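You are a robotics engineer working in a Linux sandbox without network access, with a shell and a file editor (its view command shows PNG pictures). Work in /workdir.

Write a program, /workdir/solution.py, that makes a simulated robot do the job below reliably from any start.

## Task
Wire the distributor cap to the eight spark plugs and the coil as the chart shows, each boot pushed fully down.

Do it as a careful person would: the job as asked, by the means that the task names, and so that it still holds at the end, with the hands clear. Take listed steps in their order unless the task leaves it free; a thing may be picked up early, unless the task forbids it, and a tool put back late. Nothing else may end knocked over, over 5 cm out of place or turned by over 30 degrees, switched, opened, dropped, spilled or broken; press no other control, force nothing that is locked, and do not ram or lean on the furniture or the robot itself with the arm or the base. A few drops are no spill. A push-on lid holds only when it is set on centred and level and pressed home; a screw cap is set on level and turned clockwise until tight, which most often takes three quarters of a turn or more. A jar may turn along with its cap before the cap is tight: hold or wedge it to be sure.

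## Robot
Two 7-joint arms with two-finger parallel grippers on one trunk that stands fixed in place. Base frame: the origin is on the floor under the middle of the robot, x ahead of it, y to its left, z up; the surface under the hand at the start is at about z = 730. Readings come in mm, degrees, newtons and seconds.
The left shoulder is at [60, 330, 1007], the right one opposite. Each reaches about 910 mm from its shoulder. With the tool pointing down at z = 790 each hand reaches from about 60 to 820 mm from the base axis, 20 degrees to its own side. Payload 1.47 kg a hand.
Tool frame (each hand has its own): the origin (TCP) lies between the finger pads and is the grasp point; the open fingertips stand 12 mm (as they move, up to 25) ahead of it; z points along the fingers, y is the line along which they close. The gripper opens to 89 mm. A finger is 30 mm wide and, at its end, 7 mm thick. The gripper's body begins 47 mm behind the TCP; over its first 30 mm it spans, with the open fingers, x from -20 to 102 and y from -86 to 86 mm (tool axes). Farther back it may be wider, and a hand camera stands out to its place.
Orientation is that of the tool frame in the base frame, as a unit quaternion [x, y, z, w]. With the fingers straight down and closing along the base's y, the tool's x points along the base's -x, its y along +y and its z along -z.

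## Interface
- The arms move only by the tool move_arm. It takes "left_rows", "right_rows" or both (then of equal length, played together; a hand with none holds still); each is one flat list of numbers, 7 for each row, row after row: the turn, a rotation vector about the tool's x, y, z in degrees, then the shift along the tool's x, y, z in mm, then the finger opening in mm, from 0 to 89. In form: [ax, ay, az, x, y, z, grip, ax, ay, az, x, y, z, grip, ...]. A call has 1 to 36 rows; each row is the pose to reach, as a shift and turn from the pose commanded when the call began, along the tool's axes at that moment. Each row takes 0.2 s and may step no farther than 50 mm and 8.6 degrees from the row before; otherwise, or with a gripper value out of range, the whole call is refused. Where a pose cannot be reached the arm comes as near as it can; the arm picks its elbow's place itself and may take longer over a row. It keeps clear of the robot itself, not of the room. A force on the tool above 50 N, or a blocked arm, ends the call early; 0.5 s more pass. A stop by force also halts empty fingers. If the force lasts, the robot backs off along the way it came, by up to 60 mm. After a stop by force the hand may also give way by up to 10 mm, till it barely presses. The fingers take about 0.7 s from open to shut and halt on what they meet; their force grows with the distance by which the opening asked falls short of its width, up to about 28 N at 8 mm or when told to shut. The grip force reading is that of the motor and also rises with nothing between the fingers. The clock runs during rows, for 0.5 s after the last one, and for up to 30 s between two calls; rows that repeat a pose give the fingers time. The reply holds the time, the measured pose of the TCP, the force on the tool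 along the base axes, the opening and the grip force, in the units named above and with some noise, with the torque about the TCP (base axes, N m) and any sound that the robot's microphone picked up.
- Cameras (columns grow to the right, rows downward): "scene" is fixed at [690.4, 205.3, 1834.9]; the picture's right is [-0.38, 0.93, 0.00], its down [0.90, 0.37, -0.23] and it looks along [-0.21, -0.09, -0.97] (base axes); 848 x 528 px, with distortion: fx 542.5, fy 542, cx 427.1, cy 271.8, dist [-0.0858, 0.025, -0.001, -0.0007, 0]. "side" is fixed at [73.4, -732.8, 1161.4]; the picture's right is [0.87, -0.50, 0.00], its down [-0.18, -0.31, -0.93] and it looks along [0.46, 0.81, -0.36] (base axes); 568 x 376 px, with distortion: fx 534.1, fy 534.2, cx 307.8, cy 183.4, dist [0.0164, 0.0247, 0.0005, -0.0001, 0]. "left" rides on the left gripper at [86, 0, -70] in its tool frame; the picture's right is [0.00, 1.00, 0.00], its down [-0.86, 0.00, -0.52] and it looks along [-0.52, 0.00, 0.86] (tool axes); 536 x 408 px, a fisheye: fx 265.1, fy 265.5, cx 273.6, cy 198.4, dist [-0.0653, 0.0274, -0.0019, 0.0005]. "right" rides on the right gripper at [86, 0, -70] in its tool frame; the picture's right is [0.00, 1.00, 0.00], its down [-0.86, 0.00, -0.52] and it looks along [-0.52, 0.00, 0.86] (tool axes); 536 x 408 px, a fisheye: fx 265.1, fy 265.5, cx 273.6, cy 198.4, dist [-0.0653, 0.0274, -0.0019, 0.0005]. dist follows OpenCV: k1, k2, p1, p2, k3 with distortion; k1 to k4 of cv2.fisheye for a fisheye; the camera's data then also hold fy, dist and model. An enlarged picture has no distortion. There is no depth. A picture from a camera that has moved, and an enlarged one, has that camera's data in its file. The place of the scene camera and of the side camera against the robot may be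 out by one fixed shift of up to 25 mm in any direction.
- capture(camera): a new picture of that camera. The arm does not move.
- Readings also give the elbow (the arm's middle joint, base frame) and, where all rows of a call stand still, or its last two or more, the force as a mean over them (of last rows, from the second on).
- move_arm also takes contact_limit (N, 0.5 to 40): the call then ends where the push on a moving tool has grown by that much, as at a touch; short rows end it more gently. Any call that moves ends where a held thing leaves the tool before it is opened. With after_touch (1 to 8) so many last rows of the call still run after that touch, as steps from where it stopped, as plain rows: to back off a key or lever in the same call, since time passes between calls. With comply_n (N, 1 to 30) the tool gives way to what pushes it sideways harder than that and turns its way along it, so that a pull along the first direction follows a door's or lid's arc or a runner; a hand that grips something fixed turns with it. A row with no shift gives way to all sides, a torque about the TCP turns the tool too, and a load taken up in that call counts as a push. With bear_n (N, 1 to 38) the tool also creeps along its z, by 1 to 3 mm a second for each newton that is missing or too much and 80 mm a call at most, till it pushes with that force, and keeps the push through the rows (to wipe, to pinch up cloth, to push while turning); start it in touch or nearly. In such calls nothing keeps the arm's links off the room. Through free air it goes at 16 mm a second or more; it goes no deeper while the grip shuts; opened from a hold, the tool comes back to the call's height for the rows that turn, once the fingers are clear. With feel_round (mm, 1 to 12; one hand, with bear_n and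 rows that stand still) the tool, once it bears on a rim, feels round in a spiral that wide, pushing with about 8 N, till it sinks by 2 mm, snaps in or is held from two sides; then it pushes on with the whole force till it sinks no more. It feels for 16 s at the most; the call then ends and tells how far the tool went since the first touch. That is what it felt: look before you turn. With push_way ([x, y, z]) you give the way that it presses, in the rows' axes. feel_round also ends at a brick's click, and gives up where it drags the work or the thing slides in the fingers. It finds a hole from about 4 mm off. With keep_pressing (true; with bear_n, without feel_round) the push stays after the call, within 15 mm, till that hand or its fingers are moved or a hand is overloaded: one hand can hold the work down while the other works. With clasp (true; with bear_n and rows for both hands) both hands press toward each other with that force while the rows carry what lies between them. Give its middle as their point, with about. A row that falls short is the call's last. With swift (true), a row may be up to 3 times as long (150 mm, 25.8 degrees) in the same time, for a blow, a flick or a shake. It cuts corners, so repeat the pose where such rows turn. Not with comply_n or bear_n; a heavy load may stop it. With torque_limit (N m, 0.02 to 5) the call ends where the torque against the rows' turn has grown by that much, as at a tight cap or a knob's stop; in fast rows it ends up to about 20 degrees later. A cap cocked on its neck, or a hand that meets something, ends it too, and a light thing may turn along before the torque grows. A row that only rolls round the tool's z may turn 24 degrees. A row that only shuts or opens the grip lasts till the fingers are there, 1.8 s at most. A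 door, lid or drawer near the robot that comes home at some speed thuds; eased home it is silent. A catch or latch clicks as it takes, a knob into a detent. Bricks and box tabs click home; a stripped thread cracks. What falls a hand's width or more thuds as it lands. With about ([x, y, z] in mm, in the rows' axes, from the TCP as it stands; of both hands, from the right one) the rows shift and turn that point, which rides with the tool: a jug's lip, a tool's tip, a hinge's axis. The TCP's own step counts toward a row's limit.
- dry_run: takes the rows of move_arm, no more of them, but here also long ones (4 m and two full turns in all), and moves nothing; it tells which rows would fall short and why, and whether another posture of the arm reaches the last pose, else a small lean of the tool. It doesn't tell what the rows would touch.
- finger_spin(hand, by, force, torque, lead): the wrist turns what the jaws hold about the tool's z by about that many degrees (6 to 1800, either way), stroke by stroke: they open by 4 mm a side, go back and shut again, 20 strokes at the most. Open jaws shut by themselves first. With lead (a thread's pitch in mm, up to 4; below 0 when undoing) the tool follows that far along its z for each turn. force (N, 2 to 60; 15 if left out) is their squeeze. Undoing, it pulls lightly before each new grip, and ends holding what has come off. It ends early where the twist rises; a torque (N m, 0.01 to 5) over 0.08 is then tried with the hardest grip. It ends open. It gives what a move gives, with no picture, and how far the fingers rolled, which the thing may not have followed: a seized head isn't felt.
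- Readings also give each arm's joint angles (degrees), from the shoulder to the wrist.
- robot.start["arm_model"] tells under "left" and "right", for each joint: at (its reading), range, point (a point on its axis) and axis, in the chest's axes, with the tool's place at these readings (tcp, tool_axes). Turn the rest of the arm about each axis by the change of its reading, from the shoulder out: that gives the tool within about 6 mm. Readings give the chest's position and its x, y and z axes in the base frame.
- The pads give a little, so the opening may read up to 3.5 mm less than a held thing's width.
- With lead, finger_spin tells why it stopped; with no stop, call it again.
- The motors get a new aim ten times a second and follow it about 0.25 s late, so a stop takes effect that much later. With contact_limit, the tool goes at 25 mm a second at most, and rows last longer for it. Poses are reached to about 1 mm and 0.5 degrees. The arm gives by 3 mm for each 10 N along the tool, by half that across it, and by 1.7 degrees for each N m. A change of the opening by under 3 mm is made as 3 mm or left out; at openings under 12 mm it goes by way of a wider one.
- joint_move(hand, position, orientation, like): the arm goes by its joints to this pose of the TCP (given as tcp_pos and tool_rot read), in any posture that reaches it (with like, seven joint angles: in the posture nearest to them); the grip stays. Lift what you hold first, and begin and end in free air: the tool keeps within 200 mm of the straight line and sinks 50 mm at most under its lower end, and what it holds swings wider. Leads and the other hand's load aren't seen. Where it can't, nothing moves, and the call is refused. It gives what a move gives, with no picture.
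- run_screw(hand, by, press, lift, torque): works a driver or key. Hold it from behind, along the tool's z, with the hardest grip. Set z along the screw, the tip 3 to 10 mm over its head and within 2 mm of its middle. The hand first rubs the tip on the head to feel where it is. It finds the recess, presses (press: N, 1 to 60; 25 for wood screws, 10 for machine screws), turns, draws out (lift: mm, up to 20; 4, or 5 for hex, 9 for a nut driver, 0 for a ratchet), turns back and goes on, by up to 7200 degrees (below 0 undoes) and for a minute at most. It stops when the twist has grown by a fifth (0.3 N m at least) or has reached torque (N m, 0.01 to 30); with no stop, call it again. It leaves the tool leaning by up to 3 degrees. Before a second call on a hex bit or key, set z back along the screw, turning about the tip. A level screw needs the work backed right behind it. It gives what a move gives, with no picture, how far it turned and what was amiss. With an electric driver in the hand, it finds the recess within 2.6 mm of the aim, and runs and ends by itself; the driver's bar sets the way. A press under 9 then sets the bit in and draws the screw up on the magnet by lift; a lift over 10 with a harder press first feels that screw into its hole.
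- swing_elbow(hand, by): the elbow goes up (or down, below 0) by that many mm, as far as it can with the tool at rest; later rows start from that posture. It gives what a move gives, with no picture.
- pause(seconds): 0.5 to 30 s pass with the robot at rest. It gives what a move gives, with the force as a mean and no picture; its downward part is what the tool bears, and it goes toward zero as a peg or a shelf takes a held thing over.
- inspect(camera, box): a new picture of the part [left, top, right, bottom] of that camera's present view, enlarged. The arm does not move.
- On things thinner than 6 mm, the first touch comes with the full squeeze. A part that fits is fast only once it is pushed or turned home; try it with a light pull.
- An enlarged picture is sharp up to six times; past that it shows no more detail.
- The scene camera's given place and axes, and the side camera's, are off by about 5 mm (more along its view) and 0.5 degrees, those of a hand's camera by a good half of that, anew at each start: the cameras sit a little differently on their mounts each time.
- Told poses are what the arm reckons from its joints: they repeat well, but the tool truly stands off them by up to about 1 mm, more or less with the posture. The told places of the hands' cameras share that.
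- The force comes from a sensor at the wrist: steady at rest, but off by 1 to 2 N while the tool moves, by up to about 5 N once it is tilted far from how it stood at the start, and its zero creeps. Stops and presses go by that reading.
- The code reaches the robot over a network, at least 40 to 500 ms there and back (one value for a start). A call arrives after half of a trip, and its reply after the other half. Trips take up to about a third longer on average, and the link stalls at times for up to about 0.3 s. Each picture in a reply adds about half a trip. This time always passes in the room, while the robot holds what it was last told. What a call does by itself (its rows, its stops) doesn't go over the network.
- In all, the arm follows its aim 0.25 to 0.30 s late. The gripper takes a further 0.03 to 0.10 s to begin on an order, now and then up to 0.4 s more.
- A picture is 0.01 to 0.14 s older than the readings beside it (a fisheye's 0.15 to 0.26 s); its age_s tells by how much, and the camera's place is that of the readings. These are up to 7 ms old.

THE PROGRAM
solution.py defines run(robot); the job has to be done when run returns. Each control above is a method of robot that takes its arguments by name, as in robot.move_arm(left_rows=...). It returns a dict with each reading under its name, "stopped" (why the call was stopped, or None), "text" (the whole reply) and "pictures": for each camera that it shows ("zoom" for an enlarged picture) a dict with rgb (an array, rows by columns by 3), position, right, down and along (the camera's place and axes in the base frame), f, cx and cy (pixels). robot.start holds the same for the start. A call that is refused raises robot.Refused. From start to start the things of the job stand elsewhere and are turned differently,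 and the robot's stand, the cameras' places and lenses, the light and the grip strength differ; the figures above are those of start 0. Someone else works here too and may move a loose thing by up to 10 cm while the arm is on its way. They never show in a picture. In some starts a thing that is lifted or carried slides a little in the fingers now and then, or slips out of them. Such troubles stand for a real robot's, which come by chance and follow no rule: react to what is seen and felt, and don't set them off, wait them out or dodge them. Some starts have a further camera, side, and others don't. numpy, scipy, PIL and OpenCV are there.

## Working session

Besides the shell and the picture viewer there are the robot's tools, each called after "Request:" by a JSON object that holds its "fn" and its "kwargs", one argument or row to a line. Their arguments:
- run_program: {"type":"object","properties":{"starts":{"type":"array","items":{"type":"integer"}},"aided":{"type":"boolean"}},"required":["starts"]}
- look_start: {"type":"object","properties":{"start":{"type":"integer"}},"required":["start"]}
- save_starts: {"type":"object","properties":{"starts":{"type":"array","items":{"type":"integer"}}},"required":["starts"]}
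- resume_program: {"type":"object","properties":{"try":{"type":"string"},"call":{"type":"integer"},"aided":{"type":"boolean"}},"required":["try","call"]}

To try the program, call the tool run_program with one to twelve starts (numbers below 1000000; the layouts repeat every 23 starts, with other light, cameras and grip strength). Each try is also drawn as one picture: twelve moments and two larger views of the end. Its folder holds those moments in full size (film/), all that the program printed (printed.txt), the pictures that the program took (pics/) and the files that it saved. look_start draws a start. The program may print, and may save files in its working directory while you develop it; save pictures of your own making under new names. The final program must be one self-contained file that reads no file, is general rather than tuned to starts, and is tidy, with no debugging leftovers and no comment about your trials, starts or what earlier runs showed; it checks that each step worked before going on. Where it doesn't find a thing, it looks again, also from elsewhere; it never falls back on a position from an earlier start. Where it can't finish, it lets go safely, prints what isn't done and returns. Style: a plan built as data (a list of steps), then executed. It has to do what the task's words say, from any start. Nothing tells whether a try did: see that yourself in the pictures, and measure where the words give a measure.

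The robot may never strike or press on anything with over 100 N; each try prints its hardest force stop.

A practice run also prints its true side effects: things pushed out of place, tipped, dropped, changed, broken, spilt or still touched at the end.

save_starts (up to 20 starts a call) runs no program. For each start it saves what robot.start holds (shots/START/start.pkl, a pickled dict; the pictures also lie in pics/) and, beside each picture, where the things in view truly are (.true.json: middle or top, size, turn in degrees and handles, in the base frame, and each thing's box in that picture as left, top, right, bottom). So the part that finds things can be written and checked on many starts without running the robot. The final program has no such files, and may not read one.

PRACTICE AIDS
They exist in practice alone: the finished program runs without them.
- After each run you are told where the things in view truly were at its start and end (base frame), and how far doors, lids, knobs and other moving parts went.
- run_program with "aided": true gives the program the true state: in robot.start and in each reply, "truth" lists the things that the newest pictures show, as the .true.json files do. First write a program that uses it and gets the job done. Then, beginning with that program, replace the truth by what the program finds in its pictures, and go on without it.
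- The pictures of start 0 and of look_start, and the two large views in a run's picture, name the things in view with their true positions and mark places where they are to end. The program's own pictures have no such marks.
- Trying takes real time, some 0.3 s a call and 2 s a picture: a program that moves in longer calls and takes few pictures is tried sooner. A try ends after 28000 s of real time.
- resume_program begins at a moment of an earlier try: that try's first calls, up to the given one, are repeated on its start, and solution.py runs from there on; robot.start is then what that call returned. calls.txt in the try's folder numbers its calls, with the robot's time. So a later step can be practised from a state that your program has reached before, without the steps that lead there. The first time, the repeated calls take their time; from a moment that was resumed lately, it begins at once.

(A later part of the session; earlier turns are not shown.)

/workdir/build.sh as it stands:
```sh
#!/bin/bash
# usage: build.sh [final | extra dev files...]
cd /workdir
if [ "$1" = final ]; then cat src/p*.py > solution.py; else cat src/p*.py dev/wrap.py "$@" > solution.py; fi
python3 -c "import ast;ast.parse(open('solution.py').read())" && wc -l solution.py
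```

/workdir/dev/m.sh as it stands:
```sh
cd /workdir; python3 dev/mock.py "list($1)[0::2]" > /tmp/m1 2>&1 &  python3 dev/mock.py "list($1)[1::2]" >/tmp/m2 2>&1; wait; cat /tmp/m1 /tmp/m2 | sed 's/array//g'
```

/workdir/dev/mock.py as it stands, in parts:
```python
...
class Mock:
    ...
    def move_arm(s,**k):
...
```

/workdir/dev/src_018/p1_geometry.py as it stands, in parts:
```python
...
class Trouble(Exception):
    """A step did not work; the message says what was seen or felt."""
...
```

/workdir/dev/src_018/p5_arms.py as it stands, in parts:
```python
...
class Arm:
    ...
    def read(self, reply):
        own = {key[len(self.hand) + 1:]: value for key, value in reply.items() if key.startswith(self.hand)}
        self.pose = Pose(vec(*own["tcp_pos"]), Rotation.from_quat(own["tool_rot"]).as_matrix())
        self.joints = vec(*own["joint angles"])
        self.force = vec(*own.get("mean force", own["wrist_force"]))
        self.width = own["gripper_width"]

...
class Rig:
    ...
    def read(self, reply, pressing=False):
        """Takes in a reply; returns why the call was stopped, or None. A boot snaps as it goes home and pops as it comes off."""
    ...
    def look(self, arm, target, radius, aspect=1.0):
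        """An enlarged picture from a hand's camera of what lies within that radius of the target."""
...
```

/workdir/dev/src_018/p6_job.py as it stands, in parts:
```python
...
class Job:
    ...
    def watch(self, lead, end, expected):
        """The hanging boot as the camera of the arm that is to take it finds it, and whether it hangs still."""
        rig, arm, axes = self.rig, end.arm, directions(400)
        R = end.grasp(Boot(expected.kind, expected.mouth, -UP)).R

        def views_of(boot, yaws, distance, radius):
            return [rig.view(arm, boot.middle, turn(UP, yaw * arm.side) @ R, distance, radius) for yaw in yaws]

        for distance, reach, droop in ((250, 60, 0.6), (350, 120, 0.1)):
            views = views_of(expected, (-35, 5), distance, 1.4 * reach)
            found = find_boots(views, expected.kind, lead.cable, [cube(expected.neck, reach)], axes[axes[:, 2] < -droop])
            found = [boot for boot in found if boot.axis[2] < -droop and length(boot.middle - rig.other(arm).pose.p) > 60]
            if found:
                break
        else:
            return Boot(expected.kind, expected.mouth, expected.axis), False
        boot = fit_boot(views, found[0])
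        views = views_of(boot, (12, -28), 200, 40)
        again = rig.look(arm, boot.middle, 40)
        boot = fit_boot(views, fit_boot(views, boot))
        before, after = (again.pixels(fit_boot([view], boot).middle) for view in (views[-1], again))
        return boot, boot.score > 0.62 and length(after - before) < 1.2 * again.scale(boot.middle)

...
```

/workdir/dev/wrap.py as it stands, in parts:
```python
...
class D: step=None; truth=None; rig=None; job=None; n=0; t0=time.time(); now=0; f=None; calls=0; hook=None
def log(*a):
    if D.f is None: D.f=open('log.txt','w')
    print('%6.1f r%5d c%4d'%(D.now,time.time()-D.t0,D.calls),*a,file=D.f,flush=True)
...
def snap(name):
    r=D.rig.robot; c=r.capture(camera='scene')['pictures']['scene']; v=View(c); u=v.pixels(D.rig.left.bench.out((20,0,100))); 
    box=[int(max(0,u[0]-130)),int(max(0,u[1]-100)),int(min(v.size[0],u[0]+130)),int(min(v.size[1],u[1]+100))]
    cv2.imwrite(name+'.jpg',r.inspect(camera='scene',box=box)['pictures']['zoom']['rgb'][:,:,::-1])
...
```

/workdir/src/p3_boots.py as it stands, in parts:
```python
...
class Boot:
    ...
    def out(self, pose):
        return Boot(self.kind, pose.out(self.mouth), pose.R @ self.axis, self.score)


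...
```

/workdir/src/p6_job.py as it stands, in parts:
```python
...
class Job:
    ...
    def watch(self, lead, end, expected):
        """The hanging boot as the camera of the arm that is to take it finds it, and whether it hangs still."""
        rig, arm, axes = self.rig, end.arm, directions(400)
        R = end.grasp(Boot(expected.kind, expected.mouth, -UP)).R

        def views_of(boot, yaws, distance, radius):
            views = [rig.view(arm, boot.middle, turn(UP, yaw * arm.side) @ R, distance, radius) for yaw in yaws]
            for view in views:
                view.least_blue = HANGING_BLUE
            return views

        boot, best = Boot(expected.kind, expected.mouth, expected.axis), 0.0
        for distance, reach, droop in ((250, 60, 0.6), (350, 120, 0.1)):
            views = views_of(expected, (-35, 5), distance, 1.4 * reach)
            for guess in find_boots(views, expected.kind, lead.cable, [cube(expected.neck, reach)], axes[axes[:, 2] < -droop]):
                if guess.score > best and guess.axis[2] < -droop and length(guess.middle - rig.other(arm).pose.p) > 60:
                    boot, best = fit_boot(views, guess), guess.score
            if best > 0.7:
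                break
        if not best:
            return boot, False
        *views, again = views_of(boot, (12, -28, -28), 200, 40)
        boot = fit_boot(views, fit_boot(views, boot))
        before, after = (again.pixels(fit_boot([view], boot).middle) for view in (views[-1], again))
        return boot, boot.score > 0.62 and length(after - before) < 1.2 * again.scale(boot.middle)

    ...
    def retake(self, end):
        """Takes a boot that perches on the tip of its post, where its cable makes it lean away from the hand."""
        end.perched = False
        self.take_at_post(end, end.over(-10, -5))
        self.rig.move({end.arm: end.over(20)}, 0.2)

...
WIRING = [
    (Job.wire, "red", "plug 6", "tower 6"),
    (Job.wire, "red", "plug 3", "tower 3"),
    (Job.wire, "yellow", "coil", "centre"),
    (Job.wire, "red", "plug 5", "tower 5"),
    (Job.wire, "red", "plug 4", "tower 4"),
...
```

```bash
cd /workdir && sed -n 334,352p runs/018_start86/log.txt | cut -c1-130; cat > /tmp/sl.py <<'E'
import glob,re
# runs of loosened grip: width rising while told shut
for f in sorted(glob.glob('runs/01[5678]_start*/log.txt')):
    last={}; step=''; out=[]
    for l in open(f):
        if ' > ' in l: step=l.split('> ')[1].strip()
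        for h,w in re.findall(r'([lr]) p\[.*?\] q\[.*?\] F\[.*?\] w([\d.]+)',l):
            w=float(w); p=last.get(h,(0,0))
            if (12.5<p[0]<14.5 and 15<w<20) or (15.5<p[0]<17.5 and 18.5<w<24.5 and abs(p[1]-p[0])<1): out.append('t%s c%s %s %s %.0f>%.0f'%(l[:6].strip(),l[15:19].strip(),h,step,p[0],w))
            last[h]=(w,p[0])
    if out: print(f[5:17],'; '.join(out))
E
python3 /tmp/sl.py
```

```text
 304.0 r  849 c 170     TRUTH held left mid [-3.4   0.   22.08] true [-3.05 -0.54 21.73]
 304.0 r  849 c 170 look 41 check_grip left
 304.0 r  849 c 170   neck_shift 0.0
 305.7 r  853 c 171   move_arm l p[556 246 872] q[   6   46  -29   93   70  111 -148] F[0 0 0] w13.1 n2 
 305.7 r  853 c 171 > enter plug 3
 306.7 r  856 c 172   move_arm l p[557 247 862] q[   5   47  -28   92   71  111 -149] F[0 0 0] w17.3 n1 
 308.9 r  863 c 173   move_arm l p[556 247 853] q[   5   48  -28   92   71  111 -150] F[0 0 0] w18.7 n7 
 308.9 r  863 c 173 > centre left
 308.9 r  871 c 175 INJECT J ('red', 'plug 3', 'tower 3') 18.7 []
 308.9 r  875 c 177     TRUTH held left mid [-3.4   0.   22.08] true [-10.88   0.04  12.6 ]
 308.9 r  875 c 177 TROUBLE in centre injected, still held
 308.9 r  875 c 177 TROUBLE in enter injected, still held
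 308.9 r  875 c 177 TROUBLE in fit injected, still held
 308.9 r  875 c 177 > retreat
 316.0 r  884 c 178   move_arm l p[557 246 898] q[   6   44  -29   92   70  113 -146] F[0 0 0] w18.7 n10 
 316.0 r  884 c 178 > fit plug 3
 316.0 r  884 c 178 > check_grip plug 3
 316.0 r  885 c 179     TRUTH held left mid [-3.4   0.   22.08] true [-10.77  -0.14  11.81]
 316.0 r  885 c 179 look 42 check_grip left
015_start1/l t128.7 c67 l check_grip tower 6 16>21; t161.1 c89 r enter plug 6 13>17; t266.4 c147 r check_grip tower 3 16>21; t300.6 c169 l check_grip plug 3 13>17; t431.8 c246 l check_grip centre 16>21; t460.8 c267 r check_grip coil 16>21; t565.5 c323 r check_grip tower 5 16>22; t600.6 c346 l enter plug 5 13>17; t714.6 c410 l carry 16>20; t751.4 c434 r enter plug 4 13>18; t865.1 c501 r check_grip tower 7 16>21; t899.0 c523 l enter plug 7 13>17; t1006.6 c581 l check_grip tower 8 16>21; t1040.7 c603 r enter plug 8 13>17; t1155.1 c671 r check_grip tower 1 16>21; t1190.6 c694 l enter plug 1 13>17; t1294.8 c751 l check_grip tower 2 16>21; t1324.1 c771 r check_grip plug 2 13>16
015_start14/ t127.9 c67 l check_grip tower 6 16>21; t161.4 c89 r enter plug 6 13>17; t267.0 c146 r check_grip tower 3 16>21; t300.7 c168 l enter plug 3 13>18; t524.1 c301 l check_grip centre 16>21; t555.1 c322 r check_grip coil 16>20; t691.0 c406 r check_grip tower 5 16>22; t724.6 c428 l enter plug 5 13>18; t870.7 c501 l check_grip tower 4 16>21; t903.1 c522 r enter plug 4 13>17; t1006.6 c579 r check_grip tower 7 16>21; t1039.4 c600 l enter plug 7 13>17; t1154.9 c666 l check_grip tower 8 16>21; t1188.9 c687 r enter plug 8 13>19; t1392.7 c796 r check_grip tower 1 16>21; t1425.2 c818 l enter plug 1 13>18; t1638.6 c938 l check_grip tower 2 16>21; t1673.2 c961 r enter plug 2 13>17
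015_start15/ t133.8 c67 l check_grip tower 6 16>22; t169.8 c89 r check_grip plug 6 13>17; t282.0 c154 r check_grip tower 3 16>21; t317.7 c176 l enter plug 3 13>17; t862.1 c494 l check_grip centre 16>21; t893.5 c515 r check_grip coil 16>21; t1004.8 c572 r check_grip tower 5 16>21; t1039.0 c593 l check_grip plug 5 13>16; t1159.9 c660 l check_grip tower 4 16>21; t1196.7 c683 r enter plug 4 13>17; t1317.3 c749 r check_grip tower 7 16>21; t1354.0 c772 l enter plug 7 13>18; t1506.2 c845 l check_grip tower 8 16>21; t1542.9 c868 r enter plug 8 13>18; t1653.3 c926 r check_grip tower 1 16>22; t1688.8 c948 l enter plug 1 13>17; t1797.9 c1005 l check_grip tower 2 16>21; t1833.0 c1027 r enter plug 2 13>17
015_start16/ t146.8 c82 l check_grip tower 6 16>21; t173.4 c104 r enter plug 6 13>18; t265.9 c170 r check_grip tower 3 16>21; t295.5 c193 l enter plug 3 13>17; t464.9 c310 l check_grip centre 16>21; t494.3 c332 r check_grip coil 16>21; t580.3 c388 r check_grip tower 5 16>21; t610.1 c411 l enter plug 5 14>17; t703.3 c469 l check_grip tower 4 16>21; t730.0 c491 r enter plug 4 13>17; t818.4 c549 r check_grip tower 7 16>21; t847.2 c571 l enter plug 7 13>17; t939.1 c629 l check_grip tower 8 16>21; t969.0 c652 r enter plug 8 13>18; t1062.9 c719 r check_grip tower 1 16>21; t1092.9 c742 l enter plug 1 13>17; t1194.4 c811 l check_grip tower 2 16>21; t1223.6 c833 r enter plug 2 13>17
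015_start17/ t130.1 c67 l check_grip tower 6 16>21; t163.5 c89 r enter plug 6 13>19; t264.9 c148 r check_grip tower 3 16>21; t298.1 c171 l enter plug 3 13>18; t408.7 c237 l check_grip centre 16>22; t440.4 c258 r check_grip coil 16>21; t569.0 c341 r check_grip tower 5 16>21; t603.6 c364 l enter plug 5 13>17; t707.4 c422 l check_grip tower 4 16>22; t734.8 c443 r enter plug 4 13>18; t836.0 c502 r check_grip tower 7 16>21; t904.7 c552 l enter plug 7 13>18; t1019.3 c620 l check_grip tower 8 16>21; t1063.8 c652 r enter plug 8 13>17; t1163.1 c711 r check_grip tower 1 16>21; t1200.8 c735 l enter plug 1 13>18; t1337.1 c813 l check_grip tower 2 16>22; t1367.6 c835 r enter plug 2 13>19
015_start18/ t135.5 c67 l check_grip tower 6 16>21; t169.1 c89 r enter plug 6 13>18; t289.3 c156 r check_grip tower 3 16>21; t326.6 c179 l enter plug 3 13>17; t515.8 c275 l check_grip centre 16>21; t543.5 c295 r check_grip coil 16>21; t656.6 c352 r check_grip tower 5 16>22; t691.5 c374 l enter plug 5 13>17; t802.5 c432 l check_grip tower 4 16>22; t837.1 c454 r enter plug 4 13>17; t947.8 c512 r check_grip tower 7 16>21; t983.8 c534 l enter plug 7 13>17; t1184.7 c664 l check_grip tower 8 16>21; t1215.0 c685 r enter plug 8 13>17; t1325.8 c744 r check_grip tower 1 16>22; t1359.5 c766 l enter plug 1 13>17; t1488.4 c835 l check_grip tower 2 16>21; t1526.1 c858 r enter plug 2 13>18
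015_start19/ t102.7 c67 l check_grip tower 6 16>21; t133.6 c90 r enter plug 6 13>17; t227.4 c149 r check_grip tower 3 16>21; t258.4 c173 l enter plug 3 13>17; t549.1 c357 l check_grip centre 16>21; t575.4 c378 r check_grip coil 16>21; t665.0 c435 r check_grip tower 5 16>21; t695.0 c458 l enter plug 5 13>17; t779.6 c516 l check_grip tower 4 16>21; t807.2 c538 r enter plug 4 13>17; t902.3 c597 r check_grip tower 7 16>21; t932.7 c620 l enter plug 7 13>17; t1019.5 c678 l check_grip tower 8 16>21; t1050.0 c700 r enter plug 8 13>17; t1144.1 c759 r check_grip tower 1 16>21; t1171.7 c781 l enter plug 1 13>17; t1438.9 c949 l check_grip tower 2 16>21; t1467.9 c971 r enter plug 2 13>17
015_start2/l t132.5 c67 l check_grip tower 6 16>21; t165.6 c89 r enter plug 6 13>18; t277.6 c146 r check_grip tower 3 16>21; t314.4 c168 l enter plug 3 13>18; t419.5 c225 l check_grip centre 16>21; t452.6 c246 r check_grip coil 16>21; t567.1 c303 r check_grip tower 5 16>21; t604.2 c326 l enter plug 5 13>17; t709.6 c384 l check_grip tower 4 16>21; t745.4 c406 r enter plug 4 13>17; t902.4 c479 r check_grip tower 7 16>21; t938.4 c501 l enter plug 7 13>18; t1055.1 c568 l check_grip tower 8 16>21; t1088.4 c589 r enter plug 8 13>18; t1462.7 c762 r check_grip tower 1 16>21; t1525.9 c803 l enter plug 1 13>17; t1630.0 c860 l check_grip tower 2 16>21; t1663.2 c881 r enter plug 2 13>17
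015_start20/ t124.8 c67 l check_grip tower 6 16>21; t155.8 c89 r enter plug 6 13>17; t252.5 c147 r check_grip tower 3 16>21; t284.5 c169 l enter plug 3 13>17; t466.3 c280 l check_grip centre 16>22; t495.6 c300 r check_grip coil 16>22; t593.9 c357 r check_grip tower 5 16>21; t626.1 c379 l enter plug 5 13>17; t735.3 c445 l check_grip tower 4 16>22; t765.3 c467 r enter plug 4 13>17; t861.2 c524 r check_grip tower 7 16>21; t892.8 c546 l enter plug 7 13>17; t996.8 c603 l check_grip tower 8 16>21; t1115.3 c696 r enter plug 8 13>17; t1236.5 c770 r check_grip tower 1 16>22; t1270.5 c793 l enter plug 1 13>17; t1369.0 c850 l check_grip tower 2 16>21; t1399.8 c871 r enter plug 2 13>17
015_start21/ t105.0 c67 l check_grip tower 6 16>21; t134.4 c89 r enter plug 6 13>17; t226.3 c147 r check_grip tower 3 16>21; t256.9 c171 l enter plug 3 13>17; t344.9 c228 l check_grip centre 16>21; t374.2 c250 r check_grip coil 16>21; t465.5 c306 r check_grip tower 5 16>21; t495.6 c329 l enter plug 5 13>17; t580.9 c387 l check_grip tower 4 16>22; t612.5 c410 r enter plug 4 13>18; t703.9 c467 r check_grip tower 7 16>21; t733.4 c489 l enter plug 7 13>17; t817.8 c547 l check_grip tower 8 16>21; t847.8 c569 r enter plug 8 13>17; t946.4 c637 r check_grip tower 1 16>21; t976.7 c660 l enter plug 1 13>17; t1061.1 c717 l check_grip tower 2 16>21; t1090.4 c739 r enter plug 2 13>17
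015_start22/ t110.0 c67 l check_grip tower 6 16>21; t140.3 c89 r enter plug 6 13>17; t239.1 c148 r check_grip tower 3 16>21; t270.4 c171 l enter plug 3 13>17; t571.1 c359 l check_grip centre 16>22; t595.6 c379 r check_grip coil 16>21; t694.1 c437 r check_grip tower 5 16>21; t725.9 c460 l enter plug 5 13>17; t816.9 c518 l check_grip tower 4 16>21; t845.3 c540 r enter plug 4 13>17; t942.8 c598 r check_grip tower 7 16>21; t974.7 c621 l enter plug 7 13>17; t1064.6 c679 l check_grip tower 8 16>21; t1093.1 c701 r enter plug 8 13>17; t1196.2 c764 r check_grip tower 1 16>21; t1236.1 c796 l enter plug 1 13>17; t1323.3 c853 l check_grip tower 2 16>21; t1352.9 c875 r enter plug 2 13>17
015_start5/l t130.2 c67 l check_grip tower 6 16>21; t171.3 c97 r enter plug 6 13>17; t276.9 c156 r check_grip tower 3 16>21; t309.8 c179 l enter plug 3 13>17; t430.9 c253 l check_grip centre 16>21; t461.8 c273 r check_grip coil 16>21; t587.8 c346 r check_grip tower 5 16>21; t621.8 c369 l enter plug 5 13>17; t765.4 c451 l check_grip tower 4 16>21; t799.6 c473 r enter plug 4 13>17; t906.2 c532 r check_grip tower 7 16>21; t941.2 c555 l enter plug 7 13>17; t1066.7 c624 l check_grip tower 8 16>21; t1099.1 c645 r enter plug 8 13>17; t1242.9 c723 r check_grip tower 1 16>21; t1279.5 c745 l check_grip plug 1 13>17; t1479.1 c862 l check_grip tower 2 16>21; t1511.6 c883 r enter plug 2 13>17
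016_start23/ t122.2 c67 l check_grip tower 6 16>22; t152.1 c88 r enter plug 6 13>17; t252.1 c146 r check_grip tower 3 16>21; t279.0 c168 l enter plug 3 13>17; t436.2 c254 l check_grip centre 16>21; t466.2 c275 r check_grip coil 16>22; t566.3 c332 r check_grip tower 5 16>21; t597.3 c354 l enter plug 5 13>17; t724.2 c433 r enter plug 4 13>17; t823.4 c490 r check_grip tower 7 16>21; t856.2 c512 l enter plug 7 13>17; t962.1 c578 l check_grip tower 8 16>21; t991.2 c599 r enter plug 8 13>17; t1094.0 c657 r check_grip tower 1 16>21; t1125.5 c679 l enter plug 1 13>17; t1220.8 c736 l check_grip tower 2 16>22; t1259.9 c766 r enter plug 2 13>17
016_start26/ t167.8 c89 r enter plug 6 13>18; t274.1 c146 r check_grip tower 3 16>21; t308.9 c168 l enter plug 3 13>17; t420.2 c226 l check_grip centre 16>21; t457.4 c248 r check_grip coil 16>22; t565.1 c305 r check_grip tower 5 16>21; t600.9 c327 l enter plug 5 13>17; t714.1 c385 l check_grip tower 4 16>22; t749.5 c407 r enter plug 4 13>17; t855.1 c464 r check_grip tower 7 16>21; t891.1 c486 l enter plug 7 13>17; t1006.4 c545 l check_grip tower 8 16>21; t1043.8 c567 r enter plug 8 13>18; t1149.7 c625 r check_grip tower 1 16>21; t1186.3 c647 l enter plug 1 13>17; t1298.4 c705 l check_grip tower 2 16>21; t1334.9 c727 r enter plug 2 13>17
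016_start27/ t124.9 c67 l check_grip tower 6 16>21; t157.7 c89 r enter plug 6 13>17; t269.9 c147 r check_grip tower 3 16>21; t305.8 c170 l enter plug 3 13>17; t405.2 c227 l check_grip centre 16>21; t437.6 c247 r check_grip coil 16>22; t549.5 c305 r check_grip tower 5 16>21; t585.2 c327 l enter plug 5 13>17; t686.1 c384 l check_grip tower 4 16>22; t722.3 c406 r enter plug 4 13>19; t830.9 c464 r check_grip tower 7 16>21; t867.0 c486 l enter plug 7 13>17; t975.0 c547 l check_grip tower 8 16>21; t1010.8 c569 r enter plug 8 13>17; t1131.3 c637 r check_grip tower 1 16>21; t1167.8 c660 l enter plug 1 13>17; t1267.7 c717 l check_grip tower 2 16>21; t1303.2 c739 r enter plug 2 13>17
016_start29/ t112.6 c67 l check_grip tower 6 16>21; t142.5 c90 r enter plug 6 13>17; t238.8 c148 r check_grip tower 3 16>21; t269.8 c171 l enter plug 3 13>18; t362.8 c228 l check_grip centre 16>21; t388.9 c248 r check_grip coil 16>21; t486.3 c305 r check_grip tower 5 16>21; t515.2 c326 l check_grip plug 5 13>16; t609.3 c384 l check_grip tower 4 16>21; t639.9 c406 r enter plug 4 13>18; t737.0 c464 r check_grip tower 7 16>21; t766.8 c486 l enter plug 7 13>17; t862.4 c544 l check_grip tower 8 16>21; t891.4 c565 r enter plug 8 14>17; t989.6 c624 r check_grip tower 1 16>21; t1017.0 c646 l enter plug 1 13>18; t1113.6 c710 l check_grip tower 2 16>21; t1145.0 c733 r enter plug 2 13>17
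016_start30/ t124.1 c67 l check_grip tower 6 16>21; t158.6 c89 r enter plug 6 13>17; t268.3 c148 r check_grip tower 3 16>21; t304.2 c171 l enter plug 3 13>17; t404.1 c228 l check_grip centre 16>21; t433.8 c248 r check_grip coil 16>21; t543.4 c305 r check_grip tower 5 16>21; t577.8 c327 l enter plug 5 13>17; t677.9 c384 l check_grip tower 4 16>21; t711.4 c406 r enter plug 4 13>17; t819.9 c464 r check_grip tower 7 16>21; t854.3 c486 l enter plug 7 13>17; t954.1 c544 l check_grip tower 8 16>21; t987.6 c565 r enter plug 8 13>17; t1094.8 c623 r check_grip tower 1 16>21; t1129.0 c645 l enter plug 1 13>17; t1233.8 c709 l check_grip tower 2 16>21; t1265.7 c730 r enter plug 2 13>17
016_start31/ t117.2 c67 l check_grip tower 6 16>22; t150.8 c90 r enter plug 6 13>18; t271.0 c171 l enter plug 3 13>18; t374.6 c238 l check_grip centre 16>22; t492.2 c317 r check_grip tower 5 16>21; t522.5 c340 l enter plug 5 13>17; t620.0 c399 l check_grip tower 4 16>21; t657.2 c427 r enter plug 4 13>17; t786.1 c515 l enter plug 7 13>17; t882.9 c574 l check_grip tower 8 16>21; t914.8 c597 r enter plug 8 13>17; t1005.2 c655 r check_grip tower 1 16>21; t1030.6 c677 l enter plug 1 13>17; t1162.1 c749 l check_grip tower 2 16>21; t1191.7 c771 r enter plug 2 13>18
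016_start32/ t111.1 c67 l check_grip tower 6 16>21; t138.1 c90 r enter plug 6 13>17; t229.8 c147 r check_grip tower 3 16>22; t258.9 c169 l enter plug 3 13>17; t348.1 c226 l check_grip centre 16>21; t375.1 c247 r check_grip coil 16>21; t468.6 c304 r check_grip tower 5 16>20; t499.0 c327 l enter plug 5 13>17; t588.7 c385 l check_grip tower 4 16>22; t619.7 c415 r enter plug 4 13>17; t710.6 c472 r check_grip tower 7 16>21; t738.7 c494 l enter plug 7 13>17; t829.5 c552 l check_grip tower 8 16>21; t858.2 c574 r enter plug 8 13>17; t949.6 c632 r check_grip tower 1 16>20; t976.7 c653 l enter plug 1 13>17; t1090.0 c731 r enter plug 2 13>18
016_start33/ t116.1 c67 l check_grip tower 6 16>22; t146.1 c90 r enter plug 6 13>17; t238.5 c154 r check_grip tower 3 16>21; t267.5 c176 l enter plug 3 13>17; t369.5 c242 l check_grip centre 16>22; t399.6 c264 r check_grip coil 16>21; t489.1 c321 r check_grip tower 5 16>21; t518.2 c342 l enter plug 5 13>17; t612.7 c400 l check_grip tower 4 16>21; t643.8 c423 r enter plug 4 13>17; t736.7 c487 r check_grip tower 7 16>21; t765.9 c508 l enter plug 7 13>17; t867.0 c576 l check_grip tower 8 16>21; t897.5 c598 r enter plug 8 13>18; t986.5 c655 r check_grip tower 1 16>21; t1014.1 c675 l check_grip plug 1 13>16; t1155.6 c762 l check_grip tower 2 16>22; t1186.1 c785 r enter plug 2 13>17
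016_start34/ t117.6 c67 l check_grip tower 6 16>21; t144.7 c89 r enter plug 6 13>18; t241.4 c147 r check_grip tower 3 16>21; t270.3 c169 l enter plug 3 13>18; t369.4 c234 l check_grip centre 16>21; t392.9 c254 r check_grip coil 16>21; t489.4 c311 r check_grip tower 5 16>21; t517.4 c333 l enter plug 5 13>18; t610.4 c390 l check_grip tower 4 16>22; t644.1 c418 r enter plug 4 13>18; t751.1 c486 r check_grip tower 7 16>21; t780.8 c508 l enter plug 7 13>17; t922.5 c582 l check_grip tower 8 16>21; t950.4 c603 r enter plug 8 13>18; t1055.1 c671 r check_grip tower 1 16>21; t1083.8 c693 l enter plug 1 13>18; t1178.3 c750 l check_grip tower 2 16>21; t1207.2 c771 r enter plug 2 13>18
< truncated lines 41-45 >
...lug 8 13>17; t1607.7 c856 r check_grip tower 1 16>21; t1640.7 c879 l enter plug 1 13>18; t1738.1 c936 l check_grip tower 2 16>21; t1768.5 c958 r enter plug 2 13>17
017_start48/ t184.2 c104 l check_grip tower 6 16>21; t216.3 c127 r enter plug 6 13>17; t395.7 c238 l enter plug 3 13>17; t486.4 c295 l check_grip centre 16>21; t517.1 c316 r check_grip coil 16>21; t617.8 c373 r check_grip tower 5 16>22; t649.2 c395 l enter plug 5 13>18; t741.9 c453 l check_grip tower 4 16>21; t773.9 c475 r enter plug 4 13>17; t872.5 c533 r check_grip tower 7 16>21; t904.4 c555 l enter plug 7 13>18; t996.0 c613 l check_grip tower 8 16>21; t1027.5 c635 r enter plug 8 13>17; t1125.0 c693 r check_grip tower 1 16>21; t1156.9 c715 l enter plug 1 13>17; t1245.4 c772 l check_grip tower 2 16>21; t1276.9 c794 r enter plug 2 13>17
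017_start51/ t115.3 c67 l check_grip tower 6 16>21; t145.3 c90 r enter plug 6 13>18; t246.0 c159 r check_grip tower 3 16>21; t338.9 c242 l enter plug 3 13>17; t442.9 c316 l check_grip centre 16>21; t469.7 c336 r check_grip coil 16>21; t563.2 c394 r check_grip tower 5 16>21; t591.3 c416 l enter plug 5 13>18; t691.6 c482 l check_grip tower 4 16>22; t720.8 c504 r enter plug 4 13>17; t854.4 c590 r check_grip tower 7 16>21; t884.0 c612 l check_grip plug 7 13>16; t999.3 c697 l check_grip tower 8 16>21; t1028.9 c719 r enter plug 8 13>17; t1160.3 c799 r check_grip tower 1 16>21; t1191.3 c823 l enter plug 1 13>17; t1379.3 c937 l check_grip tower 2 16>22; t1406.6 c958 r enter plug 2 13>17
017_start52/ t116.1 c67 l check_grip tower 6 16>21; t141.7 c89 r enter plug 6 13>17; t238.9 c147 r check_grip tower 3 16>21; t270.5 c170 l enter plug 3 13>18; t373.7 c236 l check_grip centre 16>21; t401.6 c257 r check_grip coil 16>21; t498.2 c314 r check_grip tower 5 16>21; t528.8 c336 l enter plug 5 13>18; t626.5 c393 l check_grip tower 4 16>21; t657.7 c415 r enter plug 4 13>18; t756.0 c473 r check_grip tower 7 16>21; t905.2 c557 l enter plug 7 13>18; t1001.1 c615 l check_grip tower 8 16>21; t1027.5 c636 r enter plug 8 13>18; t1158.6 c716 r check_grip tower 1 16>22; t1189.6 c738 l enter plug 1 13>17; t1309.3 c823 l check_grip tower 2 16>21; t1340.1 c852 r enter plug 2 13>17
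017_start55/ t126.0 c67 l check_grip tower 6 16>21; t154.7 c89 r enter plug 6 13>17; t258.4 c147 r check_grip tower 3 16>21; t291.0 c169 l enter plug 3 13>17; t392.4 c226 l check_grip centre 16>21; t425.3 c248 r check_grip coil 16>21; t530.4 c305 r check_grip tower 5 16>21; t583.9 c334 r check_grip tower 5 16>21; t614.1 c355 l enter plug 5 13>17; t720.0 c413 l check_grip tower 4 16>21; t750.1 c435 r enter plug 4 13>18; t935.5 c530 r check_grip tower 7 16>21; t968.0 c552 l enter plug 7 13>17; t1070.2 c610 l check_grip tower 8 16>21; t1103.4 c632 r enter plug 8 13>17; t1207.8 c690 r check_grip tower 1 16>21; t1241.7 c713 l enter plug 1 13>17; t1350.5 c779 l check_grip tower 2 16>21; t1383.8 c801 r enter plug 2 13>17
017_start57/ t127.6 c67 l check_grip tower 6 16>21; t157.5 c89 r enter plug 6 13>18; t264.2 c147 r check_grip tower 3 16>21; t298.9 c170 l enter plug 3 13>17; t399.4 c227 l check_grip centre 16>21; t431.8 c249 r check_grip coil 16>21; t541.5 c307 r check_grip tower 5 16>21; t573.6 c329 l enter plug 5 13>18; t677.3 c386 l check_grip tower 4 16>21; t707.6 c407 r enter plug 4 13>18; t822.2 c473 r check_grip tower 7 16>21; t855.5 c495 l enter plug 7 13>17; t1191.6 c640 r check_grip tower 7 16>21; t1225.9 c662 l enter plug 7 13>17; t1339.7 c730 l check_grip tower 8 16>21; t1373.1 c752 r enter plug 8 13>18; t1521.6 c838 r check_grip tower 1 16>21; t1554.6 c860 l enter plug 1 13>17; t1820.6 c1001 l check_grip tower 2 16>21; t1854.3 c1023 r enter plug 2 13>18
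017_start60/ t113.1 c67 l check_grip tower 6 16>22; t142.7 c90 r enter plug 6 13>17; t240.7 c156 r check_grip tower 3 16>21; t268.4 c178 l enter plug 3 13>17; t366.2 c243 l check_grip centre 16>22; t1002.4 c514 r check_grip tower 5 16>22; t1029.8 c535 l enter plug 5 13>18; t1160.4 c608 l check_grip tower 4 16>21; t1188.6 c630 r enter plug 4 13>18; t1282.6 c688 r check_grip tower 7 16>22; t1310.1 c710 l enter plug 7 13>17; t1437.0 c789 l check_grip tower 8 16>21; t1466.2 c811 r enter plug 8 13>17; t1557.6 c869 r check_grip tower 1 16>22; t1585.8 c891 l enter plug 1 13>17; t1693.8 c972 l check_grip tower 2 16>21; t1720.0 c993 r enter plug 2 13>17
017_start61/ t125.2 c67 l check_grip tower 6 16>21; t159.9 c90 r enter plug 6 13>17; t264.7 c148 r check_grip tower 3 16>21; t299.5 c171 l enter plug 3 13>17; t449.1 c258 l check_grip centre 16>21; t482.9 c280 r check_grip coil 16>21; t584.5 c336 r check_grip tower 5 16>21; t618.8 c359 l enter plug 5 13>17; t752.0 c439 r enter plug 4 13>17; t856.9 c497 r check_grip tower 7 16>21; t889.6 c519 l enter plug 7 13>17; t991.9 c577 l check_grip tower 8 16>21; t1026.0 c599 r enter plug 8 13>17; t1131.6 c658 r check_grip tower 1 16>21; t1164.7 c680 l enter plug 1 13>17; t1302.0 c760 l check_grip tower 2 16>21; t1334.9 c782 r enter plug 2 13>17
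017_start63/ t127.8 c67 l check_grip tower 6 16>21; t162.8 c90 r enter plug 6 13>17; t263.8 c149 r check_grip tower 3 16>22; t298.7 c172 l enter plug 3 13>18; t401.9 c229 l check_grip centre 16>21; t434.1 c250 r check_grip coil 16>20; t546.8 c312 r check_grip tower 5 16>21; t579.1 c335 l enter plug 5 13>17; t733.2 c416 l check_grip tower 4 16>22; t767.0 c438 r enter plug 4 13>17; t867.4 c497 r check_grip tower 7 16>21; t901.9 c520 l enter plug 7 13>18; t1005.7 c578 l check_grip tower 8 16>21; t1037.8 c600 r enter plug 8 13>17; t1215.9 c694 r check_grip tower 1 16>21; t1246.5 c716 l enter plug 1 13>18
017_start66/ t130.5 c67 l check_grip tower 6 16>21; t163.3 c88 r check_grip plug 6 13>16; t276.6 c155 r check_grip tower 3 16>21; t313.0 c178 l enter plug 3 13>17; t430.4 c243 l check_grip centre 16>21; t465.3 c265 r check_grip coil 16>21; t570.0 c322 r check_grip tower 5 16>21; t607.0 c345 l enter plug 5 13>17; t723.5 c411 l check_grip tower 4 16>21; t755.9 c433 r enter plug 4 13>17; t910.8 c514 r check_grip tower 7 16>22; t945.5 c536 l enter plug 7 13>18; t1065.4 c603 l check_grip tower 8 16>22; t1100.5 c625 r enter plug 8 13>17; t1203.3 c683 r check_grip tower 1 16>21; t1238.1 c705 l enter plug 1 13>18; t1392.2 c791 l check_grip tower 2 16>21; t1425.2 c812 r enter plug 2 13>17
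017_start68/ t172.0 c111 r enter plug 6 13>18; t307.4 c202 l enter plug 3 13>17; t553.4 c362 l enter plug 5 13>17; t745.0 c489 r enter plug 4 13>17; t872.3 c570 l enter plug 7 13>17; t1058.3 c686 r enter plug 8 13>17; t1183.5 c777 l enter plug 1 13>17; t1307.1 c865 r enter plug 2 13>17
018_start70/ t116.8 c67 l check_grip tower 6 16>21; t147.6 c90 r enter plug 6 13>17; t243.6 c148 r check_grip tower 3 16>21; t274.9 c171 l enter plug 3 13>18; t376.1 c237 l check_grip centre 16>21; t490.4 c309 r check_grip coil 16>21; t585.2 c366 r check_grip tower 5 16>21; t677.5 c420 l enter plug 5 13>17; t784.5 c486 l check_grip tower 4 16>21; t813.6 c508 r enter plug 4 13>17; t907.2 c566 r check_grip tower 7 16>21; t937.1 c588 l enter plug 7 13>17; t1045.5 c648 l check_grip tower 8 16>21; t1075.1 c670 r enter plug 8 13>17; t1170.2 c729 r check_grip tower 1 16>22; t1200.0 c751 l enter plug 1 13>17; t1342.8 c830 l check_grip tower 2 16>21; t1372.5 c851 r enter plug 2 13>17
018_start71/ t139.3 c67 l check_grip tower 6 16>21; t176.2 c89 r enter plug 6 13>18; t297.7 c147 r check_grip tower 3 16>21; t336.9 c169 l enter plug 3 13>18; t515.4 c253 l check_grip centre 16>21; t551.5 c274 r check_grip coil 16>21; t674.5 c331 r check_grip tower 5 16>21; t714.6 c354 l enter plug 5 13>17; t840.2 c420 l check_grip tower 4 16>21; t879.6 c442 r enter plug 4 13>18; t1057.9 c523 r check_grip tower 7 16>21; t1216.2 c589 l enter plug 7 13>18; t1329.8 c647 l check_grip tower 8 16>21; t1369.0 c669 r enter plug 8 13>18; t1541.8 c749 r check_grip tower 1 16>21; t1581.7 c771 l enter plug 1 13>18; t1706.3 c838 l check_grip tower 2 16>21; t1742.1 c859 r enter plug 2 13>17
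018_start74/ t122.0 c67 l check_grip tower 6 16>21; t151.1 c88 r enter plug 6 13>17; t295.8 c169 r check_grip tower 3 16>21; t329.2 c193 l enter plug 3 13>18; t430.9 c253 l check_grip centre 16>21; t549.0 c323 r check_grip coil 16>21; t650.1 c381 r check_grip tower 5 16>21; t683.0 c404 l enter plug 5 13>18; t781.8 c461 l check_grip tower 4 16>22; t810.4 c482 r enter plug 4 13>18; t910.4 c540 r check_grip tower 7 16>22; t942.8 c563 l enter plug 7 13>18; t1097.0 c652 l check_grip tower 8 16>21; t1128.4 c674 r enter plug 8 13>17; t1281.2 c755 r check_grip tower 1 16>21; t1312.9 c778 l enter plug 1 13>17; t1409.8 c835 l check_grip tower 2 16>21; t1441.8 c857 r enter plug 2 13>17
018_start76/ t179.5 c110 l check_grip tower 6 16>21; t207.8 c132 r enter plug 6 14>17; t300.0 c191 r check_grip tower 3 16>21; t329.1 c214 l enter plug 3 13>17; t463.0 c298 l check_grip centre 16>21; t490.6 c319 r check_grip coil 16>22; t628.7 c402 r check_grip tower 5 16>22; t655.1 c424 l enter plug 5 13>17; t769.7 c497 l check_grip tower 4 16>21; t797.7 c519 r enter plug 4 13>18; t891.9 c577 r check_grip tower 7 16>21; t919.9 c599 l enter plug 7 13>17; t1018.8 c652 r check_grip tower 7 16>21; t1182.7 c789 r check_grip tower 7 16>21; t1361.3 c898 r check_grip tower 7 16>21; t1497.4 c978 r check_grip tower 7 16>21; t1623.9 c1058 l check_grip tower 8 16>21; t1652.8 c1080 r enter plug 8 13>17
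018_start80/ t114.8 c67 l check_grip tower 6 16>21; t145.0 c90 r enter plug 6 13>18; t239.1 c148 r check_grip tower 3 16>21; t267.8 c171 l enter plug 3 13>18; t408.9 c256 l check_grip centre 16>21; t433.9 c277 r check_grip coil 16>21; t521.6 c333 r check_grip tower 5 16>21; t550.7 c355 l enter plug 5 13>17; t643.4 c413 l check_grip tower 4 16>21; t672.5 c435 r enter plug 4 13>17; t766.5 c493 r check_grip tower 7 16>21; t933.6 c582 l enter plug 7 13>17; t1097.8 c675 l check_grip tower 8 16>21; t1125.8 c696 r check_grip plug 8 13>17; t1219.4 c754 r check_grip tower 1 16>21; t1247.2 c776 l enter plug 1 13>18; t1339.5 c833 l check_grip tower 2 16>21; t1368.8 c855 r enter plug 2 13>18
018_start81/ t136.2 c67 l check_grip tower 6 16>21; t170.5 c89 r enter plug 6 13>17; t275.5 c147 r check_grip tower 3 16>22; t310.5 c169 l enter plug 3 13>18; t420.3 c226 l check_grip centre 16>21; t522.2 c278 r check_grip coil 16>21; t623.0 c333 r check_grip tower 5 16>21; t658.3 c355 l enter plug 5 13>17; t769.8 c413 l check_grip tower 4 16>21; t805.2 c434 r enter plug 4 13>18; t911.7 c491 r check_grip tower 7 16>21; t946.9 c513 l enter plug 7 13>17; t1128.3 c598 l check_grip tower 8 16>21; t1163.1 c619 r enter plug 8 13>18; t1277.0 c685 r check_grip tower 1 16>21; t1312.2 c707 l enter plug 1 13>17; t1420.5 c764 l check_grip tower 2 16>22; t1552.2 c833 r enter plug 2 13>18
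018_start83/ t121.0 c69 l check_grip tower 6 16>22; t149.7 c91 r enter plug 6 13>17; t251.5 c149 r check_grip tower 3 16>22; t282.6 c171 l enter plug 3 13>18; t379.9 c228 l check_grip centre 16>21; t467.5 c280 r check_grip coil 16>21; t571.6 c337 r check_grip tower 5 16>22; t599.8 c358 l enter plug 5 13>17; t781.6 c452 l check_grip tower 4 16>21; t809.8 c473 r enter plug 4 13>17; t966.8 c558 r check_grip tower 7 16>21; t1006.4 c590 l enter plug 7 13>17; t1107.5 c648 l check_grip tower 8 16>21; t1137.3 c669 r enter plug 8 13>17; t1238.2 c727 r check_grip tower 1 16>21; t1267.2 c748 l enter plug 1 13>18; t1365.4 c805 l check_grip tower 2 16>22; t1394.8 c827 r enter plug 2 13>18
018_start84/ t163.9 c93 l check_grip tower 6 16>22; t193.1 c115 r enter plug 6 13>17; t288.9 c173 r check_grip tower 3 16>22; t320.1 c196 l enter plug 3 13>17; t459.5 c276 l check_grip centre 16>21; t485.5 c297 r check_grip coil 16>21; t577.6 c353 r check_grip tower 5 16>21; t608.4 c376 l enter plug 5 13>17; t714.7 c444 l check_grip tower 4 16>23; t746.1 c467 r enter plug 4 13>18; t843.7 c524 r check_grip tower 7 16>21; t994.9 c608 l enter plug 7 13>18; t1125.7 c679 l check_grip tower 8 16>22; t1155.5 c701 r enter plug 8 13>17; t1297.0 c784 r check_grip tower 1 16>21; t1327.7 c806 l enter plug 1 13>17; t1429.5 c872 l check_grip tower 2 16>21; t1460.3 c894 r enter plug 2 13>17
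018_start86/ t130.1 c67 l check_grip tower 6 16>21; t166.1 c90 r enter plug 6 13>17; t271.5 c149 r check_grip tower 3 16>23; t306.7 c172 l enter plug 3 13>17; t487.6 c287 r check_grip tower 3 16>21; t523.0 c310 l enter plug 3 13>17; t626.0 c367 l check_grip centre 16>21; t750.2 c438 r check_grip coil 16>21; t852.3 c495 r check_grip tower 5 16>21; t886.3 c518 l enter plug 5 13>18; t1038.3 c591 l check_grip tower 4 16>22; t1071.0 c613 r enter plug 4 13>17; t1284.3 c725 r check_grip tower 7 16>21; t1319.6 c748 l enter plug 7 13>17; t1428.9 c807 l check_grip tower 8 16>21; t1463.1 c829 r enter plug 8 13>17; t2013.8 c1093 r check_grip tower 1 16>22; t2045.0 c1115 l enter plug 1 13>18
018_start87/ t136.0 c89 r enter plug 6 13>18; t290.8 c186 l enter plug 3 13>17; t571.3 c365 l enter plug 5 13>17; t688.5 c445 r enter plug 4 13>18; t780.3 c503 r check_grip tower 7 16>21; t809.4 c525 l enter plug 7 13>18; t911.5 c592 l check_grip tower 8 16>21; t941.6 c614 r enter plug 8 13>18; t1069.5 c688 r check_grip tower 1 16>21; t1179.8 c759 l check_grip plug 1 13>17; t1317.0 c842 l check_grip tower 2 16>21; t1346.3 c864 r enter plug 2 13>17
018_start88/ t168.6 c93 l check_grip tower 6 16>21; t199.6 c116 r enter plug 6 13>18; t304.4 c174 r check_grip tower 3 16>21; t338.4 c198 l enter plug 3 13>17; t491.9 c287 l check_grip centre 16>21; t523.2 c308 r check_grip coil 16>21; t629.7 c365 r check_grip tower 5 16>21; t663.4 c388 l enter plug 5 13>18; t806.7 c457 r check_grip tower 5 16>21; t840.5 c481 l enter plug 5 13>18; t945.3 c547 l check_grip tower 4 16>22; t979.0 c570 r enter plug 4 13>17; t1094.3 c629 r check_grip tower 7 16>21; t1128.2 c652 l enter plug 7 13>17; t1238.0 c721 l check_grip tower 8 16>21; t1268.7 c742 r check_grip plug 8 14>16; t1468.2 c842 r check_grip tower 1 16>21; t1502.3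 c865 l enter plug 1 13>17; t1599.1 c923 l check_grip tower 2 16>21; t1632.8 c945 r enter plug 2 13>17
018_start90/ t135.4 c67 l check_grip tower 6 16>21; t172.2 c89 r enter plug 6 13>17; t294.0 c147 r check_grip tower 3 16>21; t331.3 c169 l enter plug 3 13>17; t441.3 c226 l check_grip centre 16>21; t478.0 c247 r check_grip coil 16>21; t755.4 c396 r check_grip tower 5 16>22; t791.6 c418 l enter plug 5 13>17; t902.2 c475 l check_grip tower 4 16>21; t940.2 c497 r enter plug 4 13>17; t1174.1 c597 r check_grip tower 7 16>21; t1212.9 c620 l enter plug 7 13>17; t1323.9 c677 l check_grip tower 8 16>21; t1361.5 c699 r enter plug 8 13>17; t1492.8 c767 r check_grip tower 1 16>21; t1531.3 c789 l enter plug 1 13>18; t1642.6 c846 l check_grip tower 2 16>21; t1677.9 c867 r enter plug 2 13>17
```

```bash
cd /workdir && sed -i 's/end.over(-10, -5))/end.over(-10, -8))/' src/p6_job.py && cat dev/x1.py && cat > dev/inj2.py <<'E'
# ================= DEV: open the outer fingers at the post
class I: plan=None; count={}
PLAN=PLAN[:9]+PLAN[-1:]
def _hook(name,k):
    if name not in('move_arm','joint_move') or not D.step: return
    if I.plan is None:
        rng=np.random.default_rng(int(D.rig.robot.start['left_tcp_pos'][0]*10)); O=[('enter',2),('centre',1),('push',1),('push',3)]
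        I.plan={w[2]:O[rng.integers(4)] for w in WIRING[1:5]}; log('INJPLAN',I.plan)
    sc=I.plan.get(D.step[1]); lead=D.job.leads.get(D.step[1])
    if not sc or not lead or not lead.inner.left: return
    if sc[0] in [f.name for f in traceback.extract_stack()]:
        I.count[D.step]=I.count.get(D.step,0)+1
        arm=lead.outer.arm
        if I.count[D.step]>=sc[1] and arm.held:
            del I.plan[D.step[1]]; r=D.rig.robot._r
            a=r.move_arm(**{arm.hand+'_rows':[0,0,0,0,0,0,32]*5}); b=r.move_arm(**{arm.hand+'_rows':[0]*7}); D.calls+=2
            log('INJECT',sc,D.step,b[arm.hand+'_gripper_width'],[l for l in a['text'].splitlines() if l.startswith('heard')]); snap('z_inj%d'%D.calls)
            for h in D.rig.arms: h.aim=h.pose
            D.rig.read(b); raise Trouble('injected, still held')
D.hook=_hook
E
./build.sh dev/inj2.py; SLIP=.03 CORD=.3 SWAY=.3 BENT=.5 bash dev/m.sh "range(8)" | cut -c1-420
```

```text
PLAN=PLAN[:6]+PLAN[-1:]
1966 solution.py
0 [ 415. -110.] -16 done 9 t 1313 calls 541 jm 70 [] pics 229 minmargin 3 mingap 20 ['watch', 'views_of', ['red', 'plug 3', 'tower 3']] cpu 149 {'lay_down': 1}   {"['tower 3'] catch: right arm finds no free way": 4, "['tower 8'] catch: left arm finds no free way": 1}
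2 [415. 170.] -16 done 9 t 1225 calls 518 jm 65 ['ha1'] pics 201 minmargin 3 mingap 23  cpu 64 {'lay_down': 2}   {"['tower 1'] catch: right arm finds no free way": 1}
4 [ 415. -110.] 16 done 9 t 1112 calls 481 jm 54 ['ha2'] pics 179 minmargin 4 mingap 3 ['fit_inner', 'carry', ['red', 'plug 6', 'tower 6']] cpu 79 {'lay_down': 2}  1 {"['tower 3'] catch: right arm finds no free way": 1}
6 [415. 170.] 16 done 9 t 918 calls 431 jm 38 [] pics 158 minmargin 4 mingap 13 ['fit_inner', 'carry', ['red', 'plug 3', 'tower 3']] cpu 50 {'lay_down': 2}   
1 [ 555. -110.] -16 done 9 t 1440 calls 611 jm 76 ['ha3', 'ha1'] pics 235 minmargin 4 mingap 19 ['watch', 'views_of', ['red', 'plug 8', 'tower 8']] cpu 129 {'lay_down': 2, 'pull_off': 1}   {"['tower 1'] catch: right arm finds no free way": 4}
3 [555. 170.] -16 done 9 t 1136 calls 497 jm 65 ['hae'] pics 182 minmargin 3 mingap 18 ['watch', 'views_of', ['red', 'plug 7', 'tower 7']] cpu 61 {'pull_off': 1, 'lay_down': 1}   
5 [ 555. -110.] 16 done 9 t 1198 calls 538 jm 69 ['hae', 'ha1'] pics 194 minmargin 4 mingap -9 ['fit_inner', 'carry', ['red', 'plug 2', 'tower 2']] cpu 72 {'pull_off': 3}   
7 [555. 170.] 16 done 9 t 1066 calls 467 jm 63 ['hae'] pics 185 minmargin 1 mingap 26  cpu 115 {'lay_down': 1}   {"['tower 6'] catch: left arm finds no free way": 1, "['tower 6'] catch: right arm finds no free way": 3, "['centre'] pick: right arm finds no free way": 1, "['centre'] catch: left arm finds no free way": 1}
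```

```bash
cd /workdir && python3 - <<'E'
def sub(f,a,b):
    s=open(f).read(); assert s.count(a)==1,(f,a,s.count(a)); open(f,'w').write(s.replace(a,b))
sub('src/p6_job.py','''        *views, again = views_of(boot, (12, -28, -28), 200, 40)
''','''        views = views_of(boot, (12, -28), 200, 40)
        again = rig.look(arm, boot.middle, 40)
        again.least_blue = HANGING_BLUE
''')
E
./build.sh dev/inj2.py
```

```text
1968 solution.py
```

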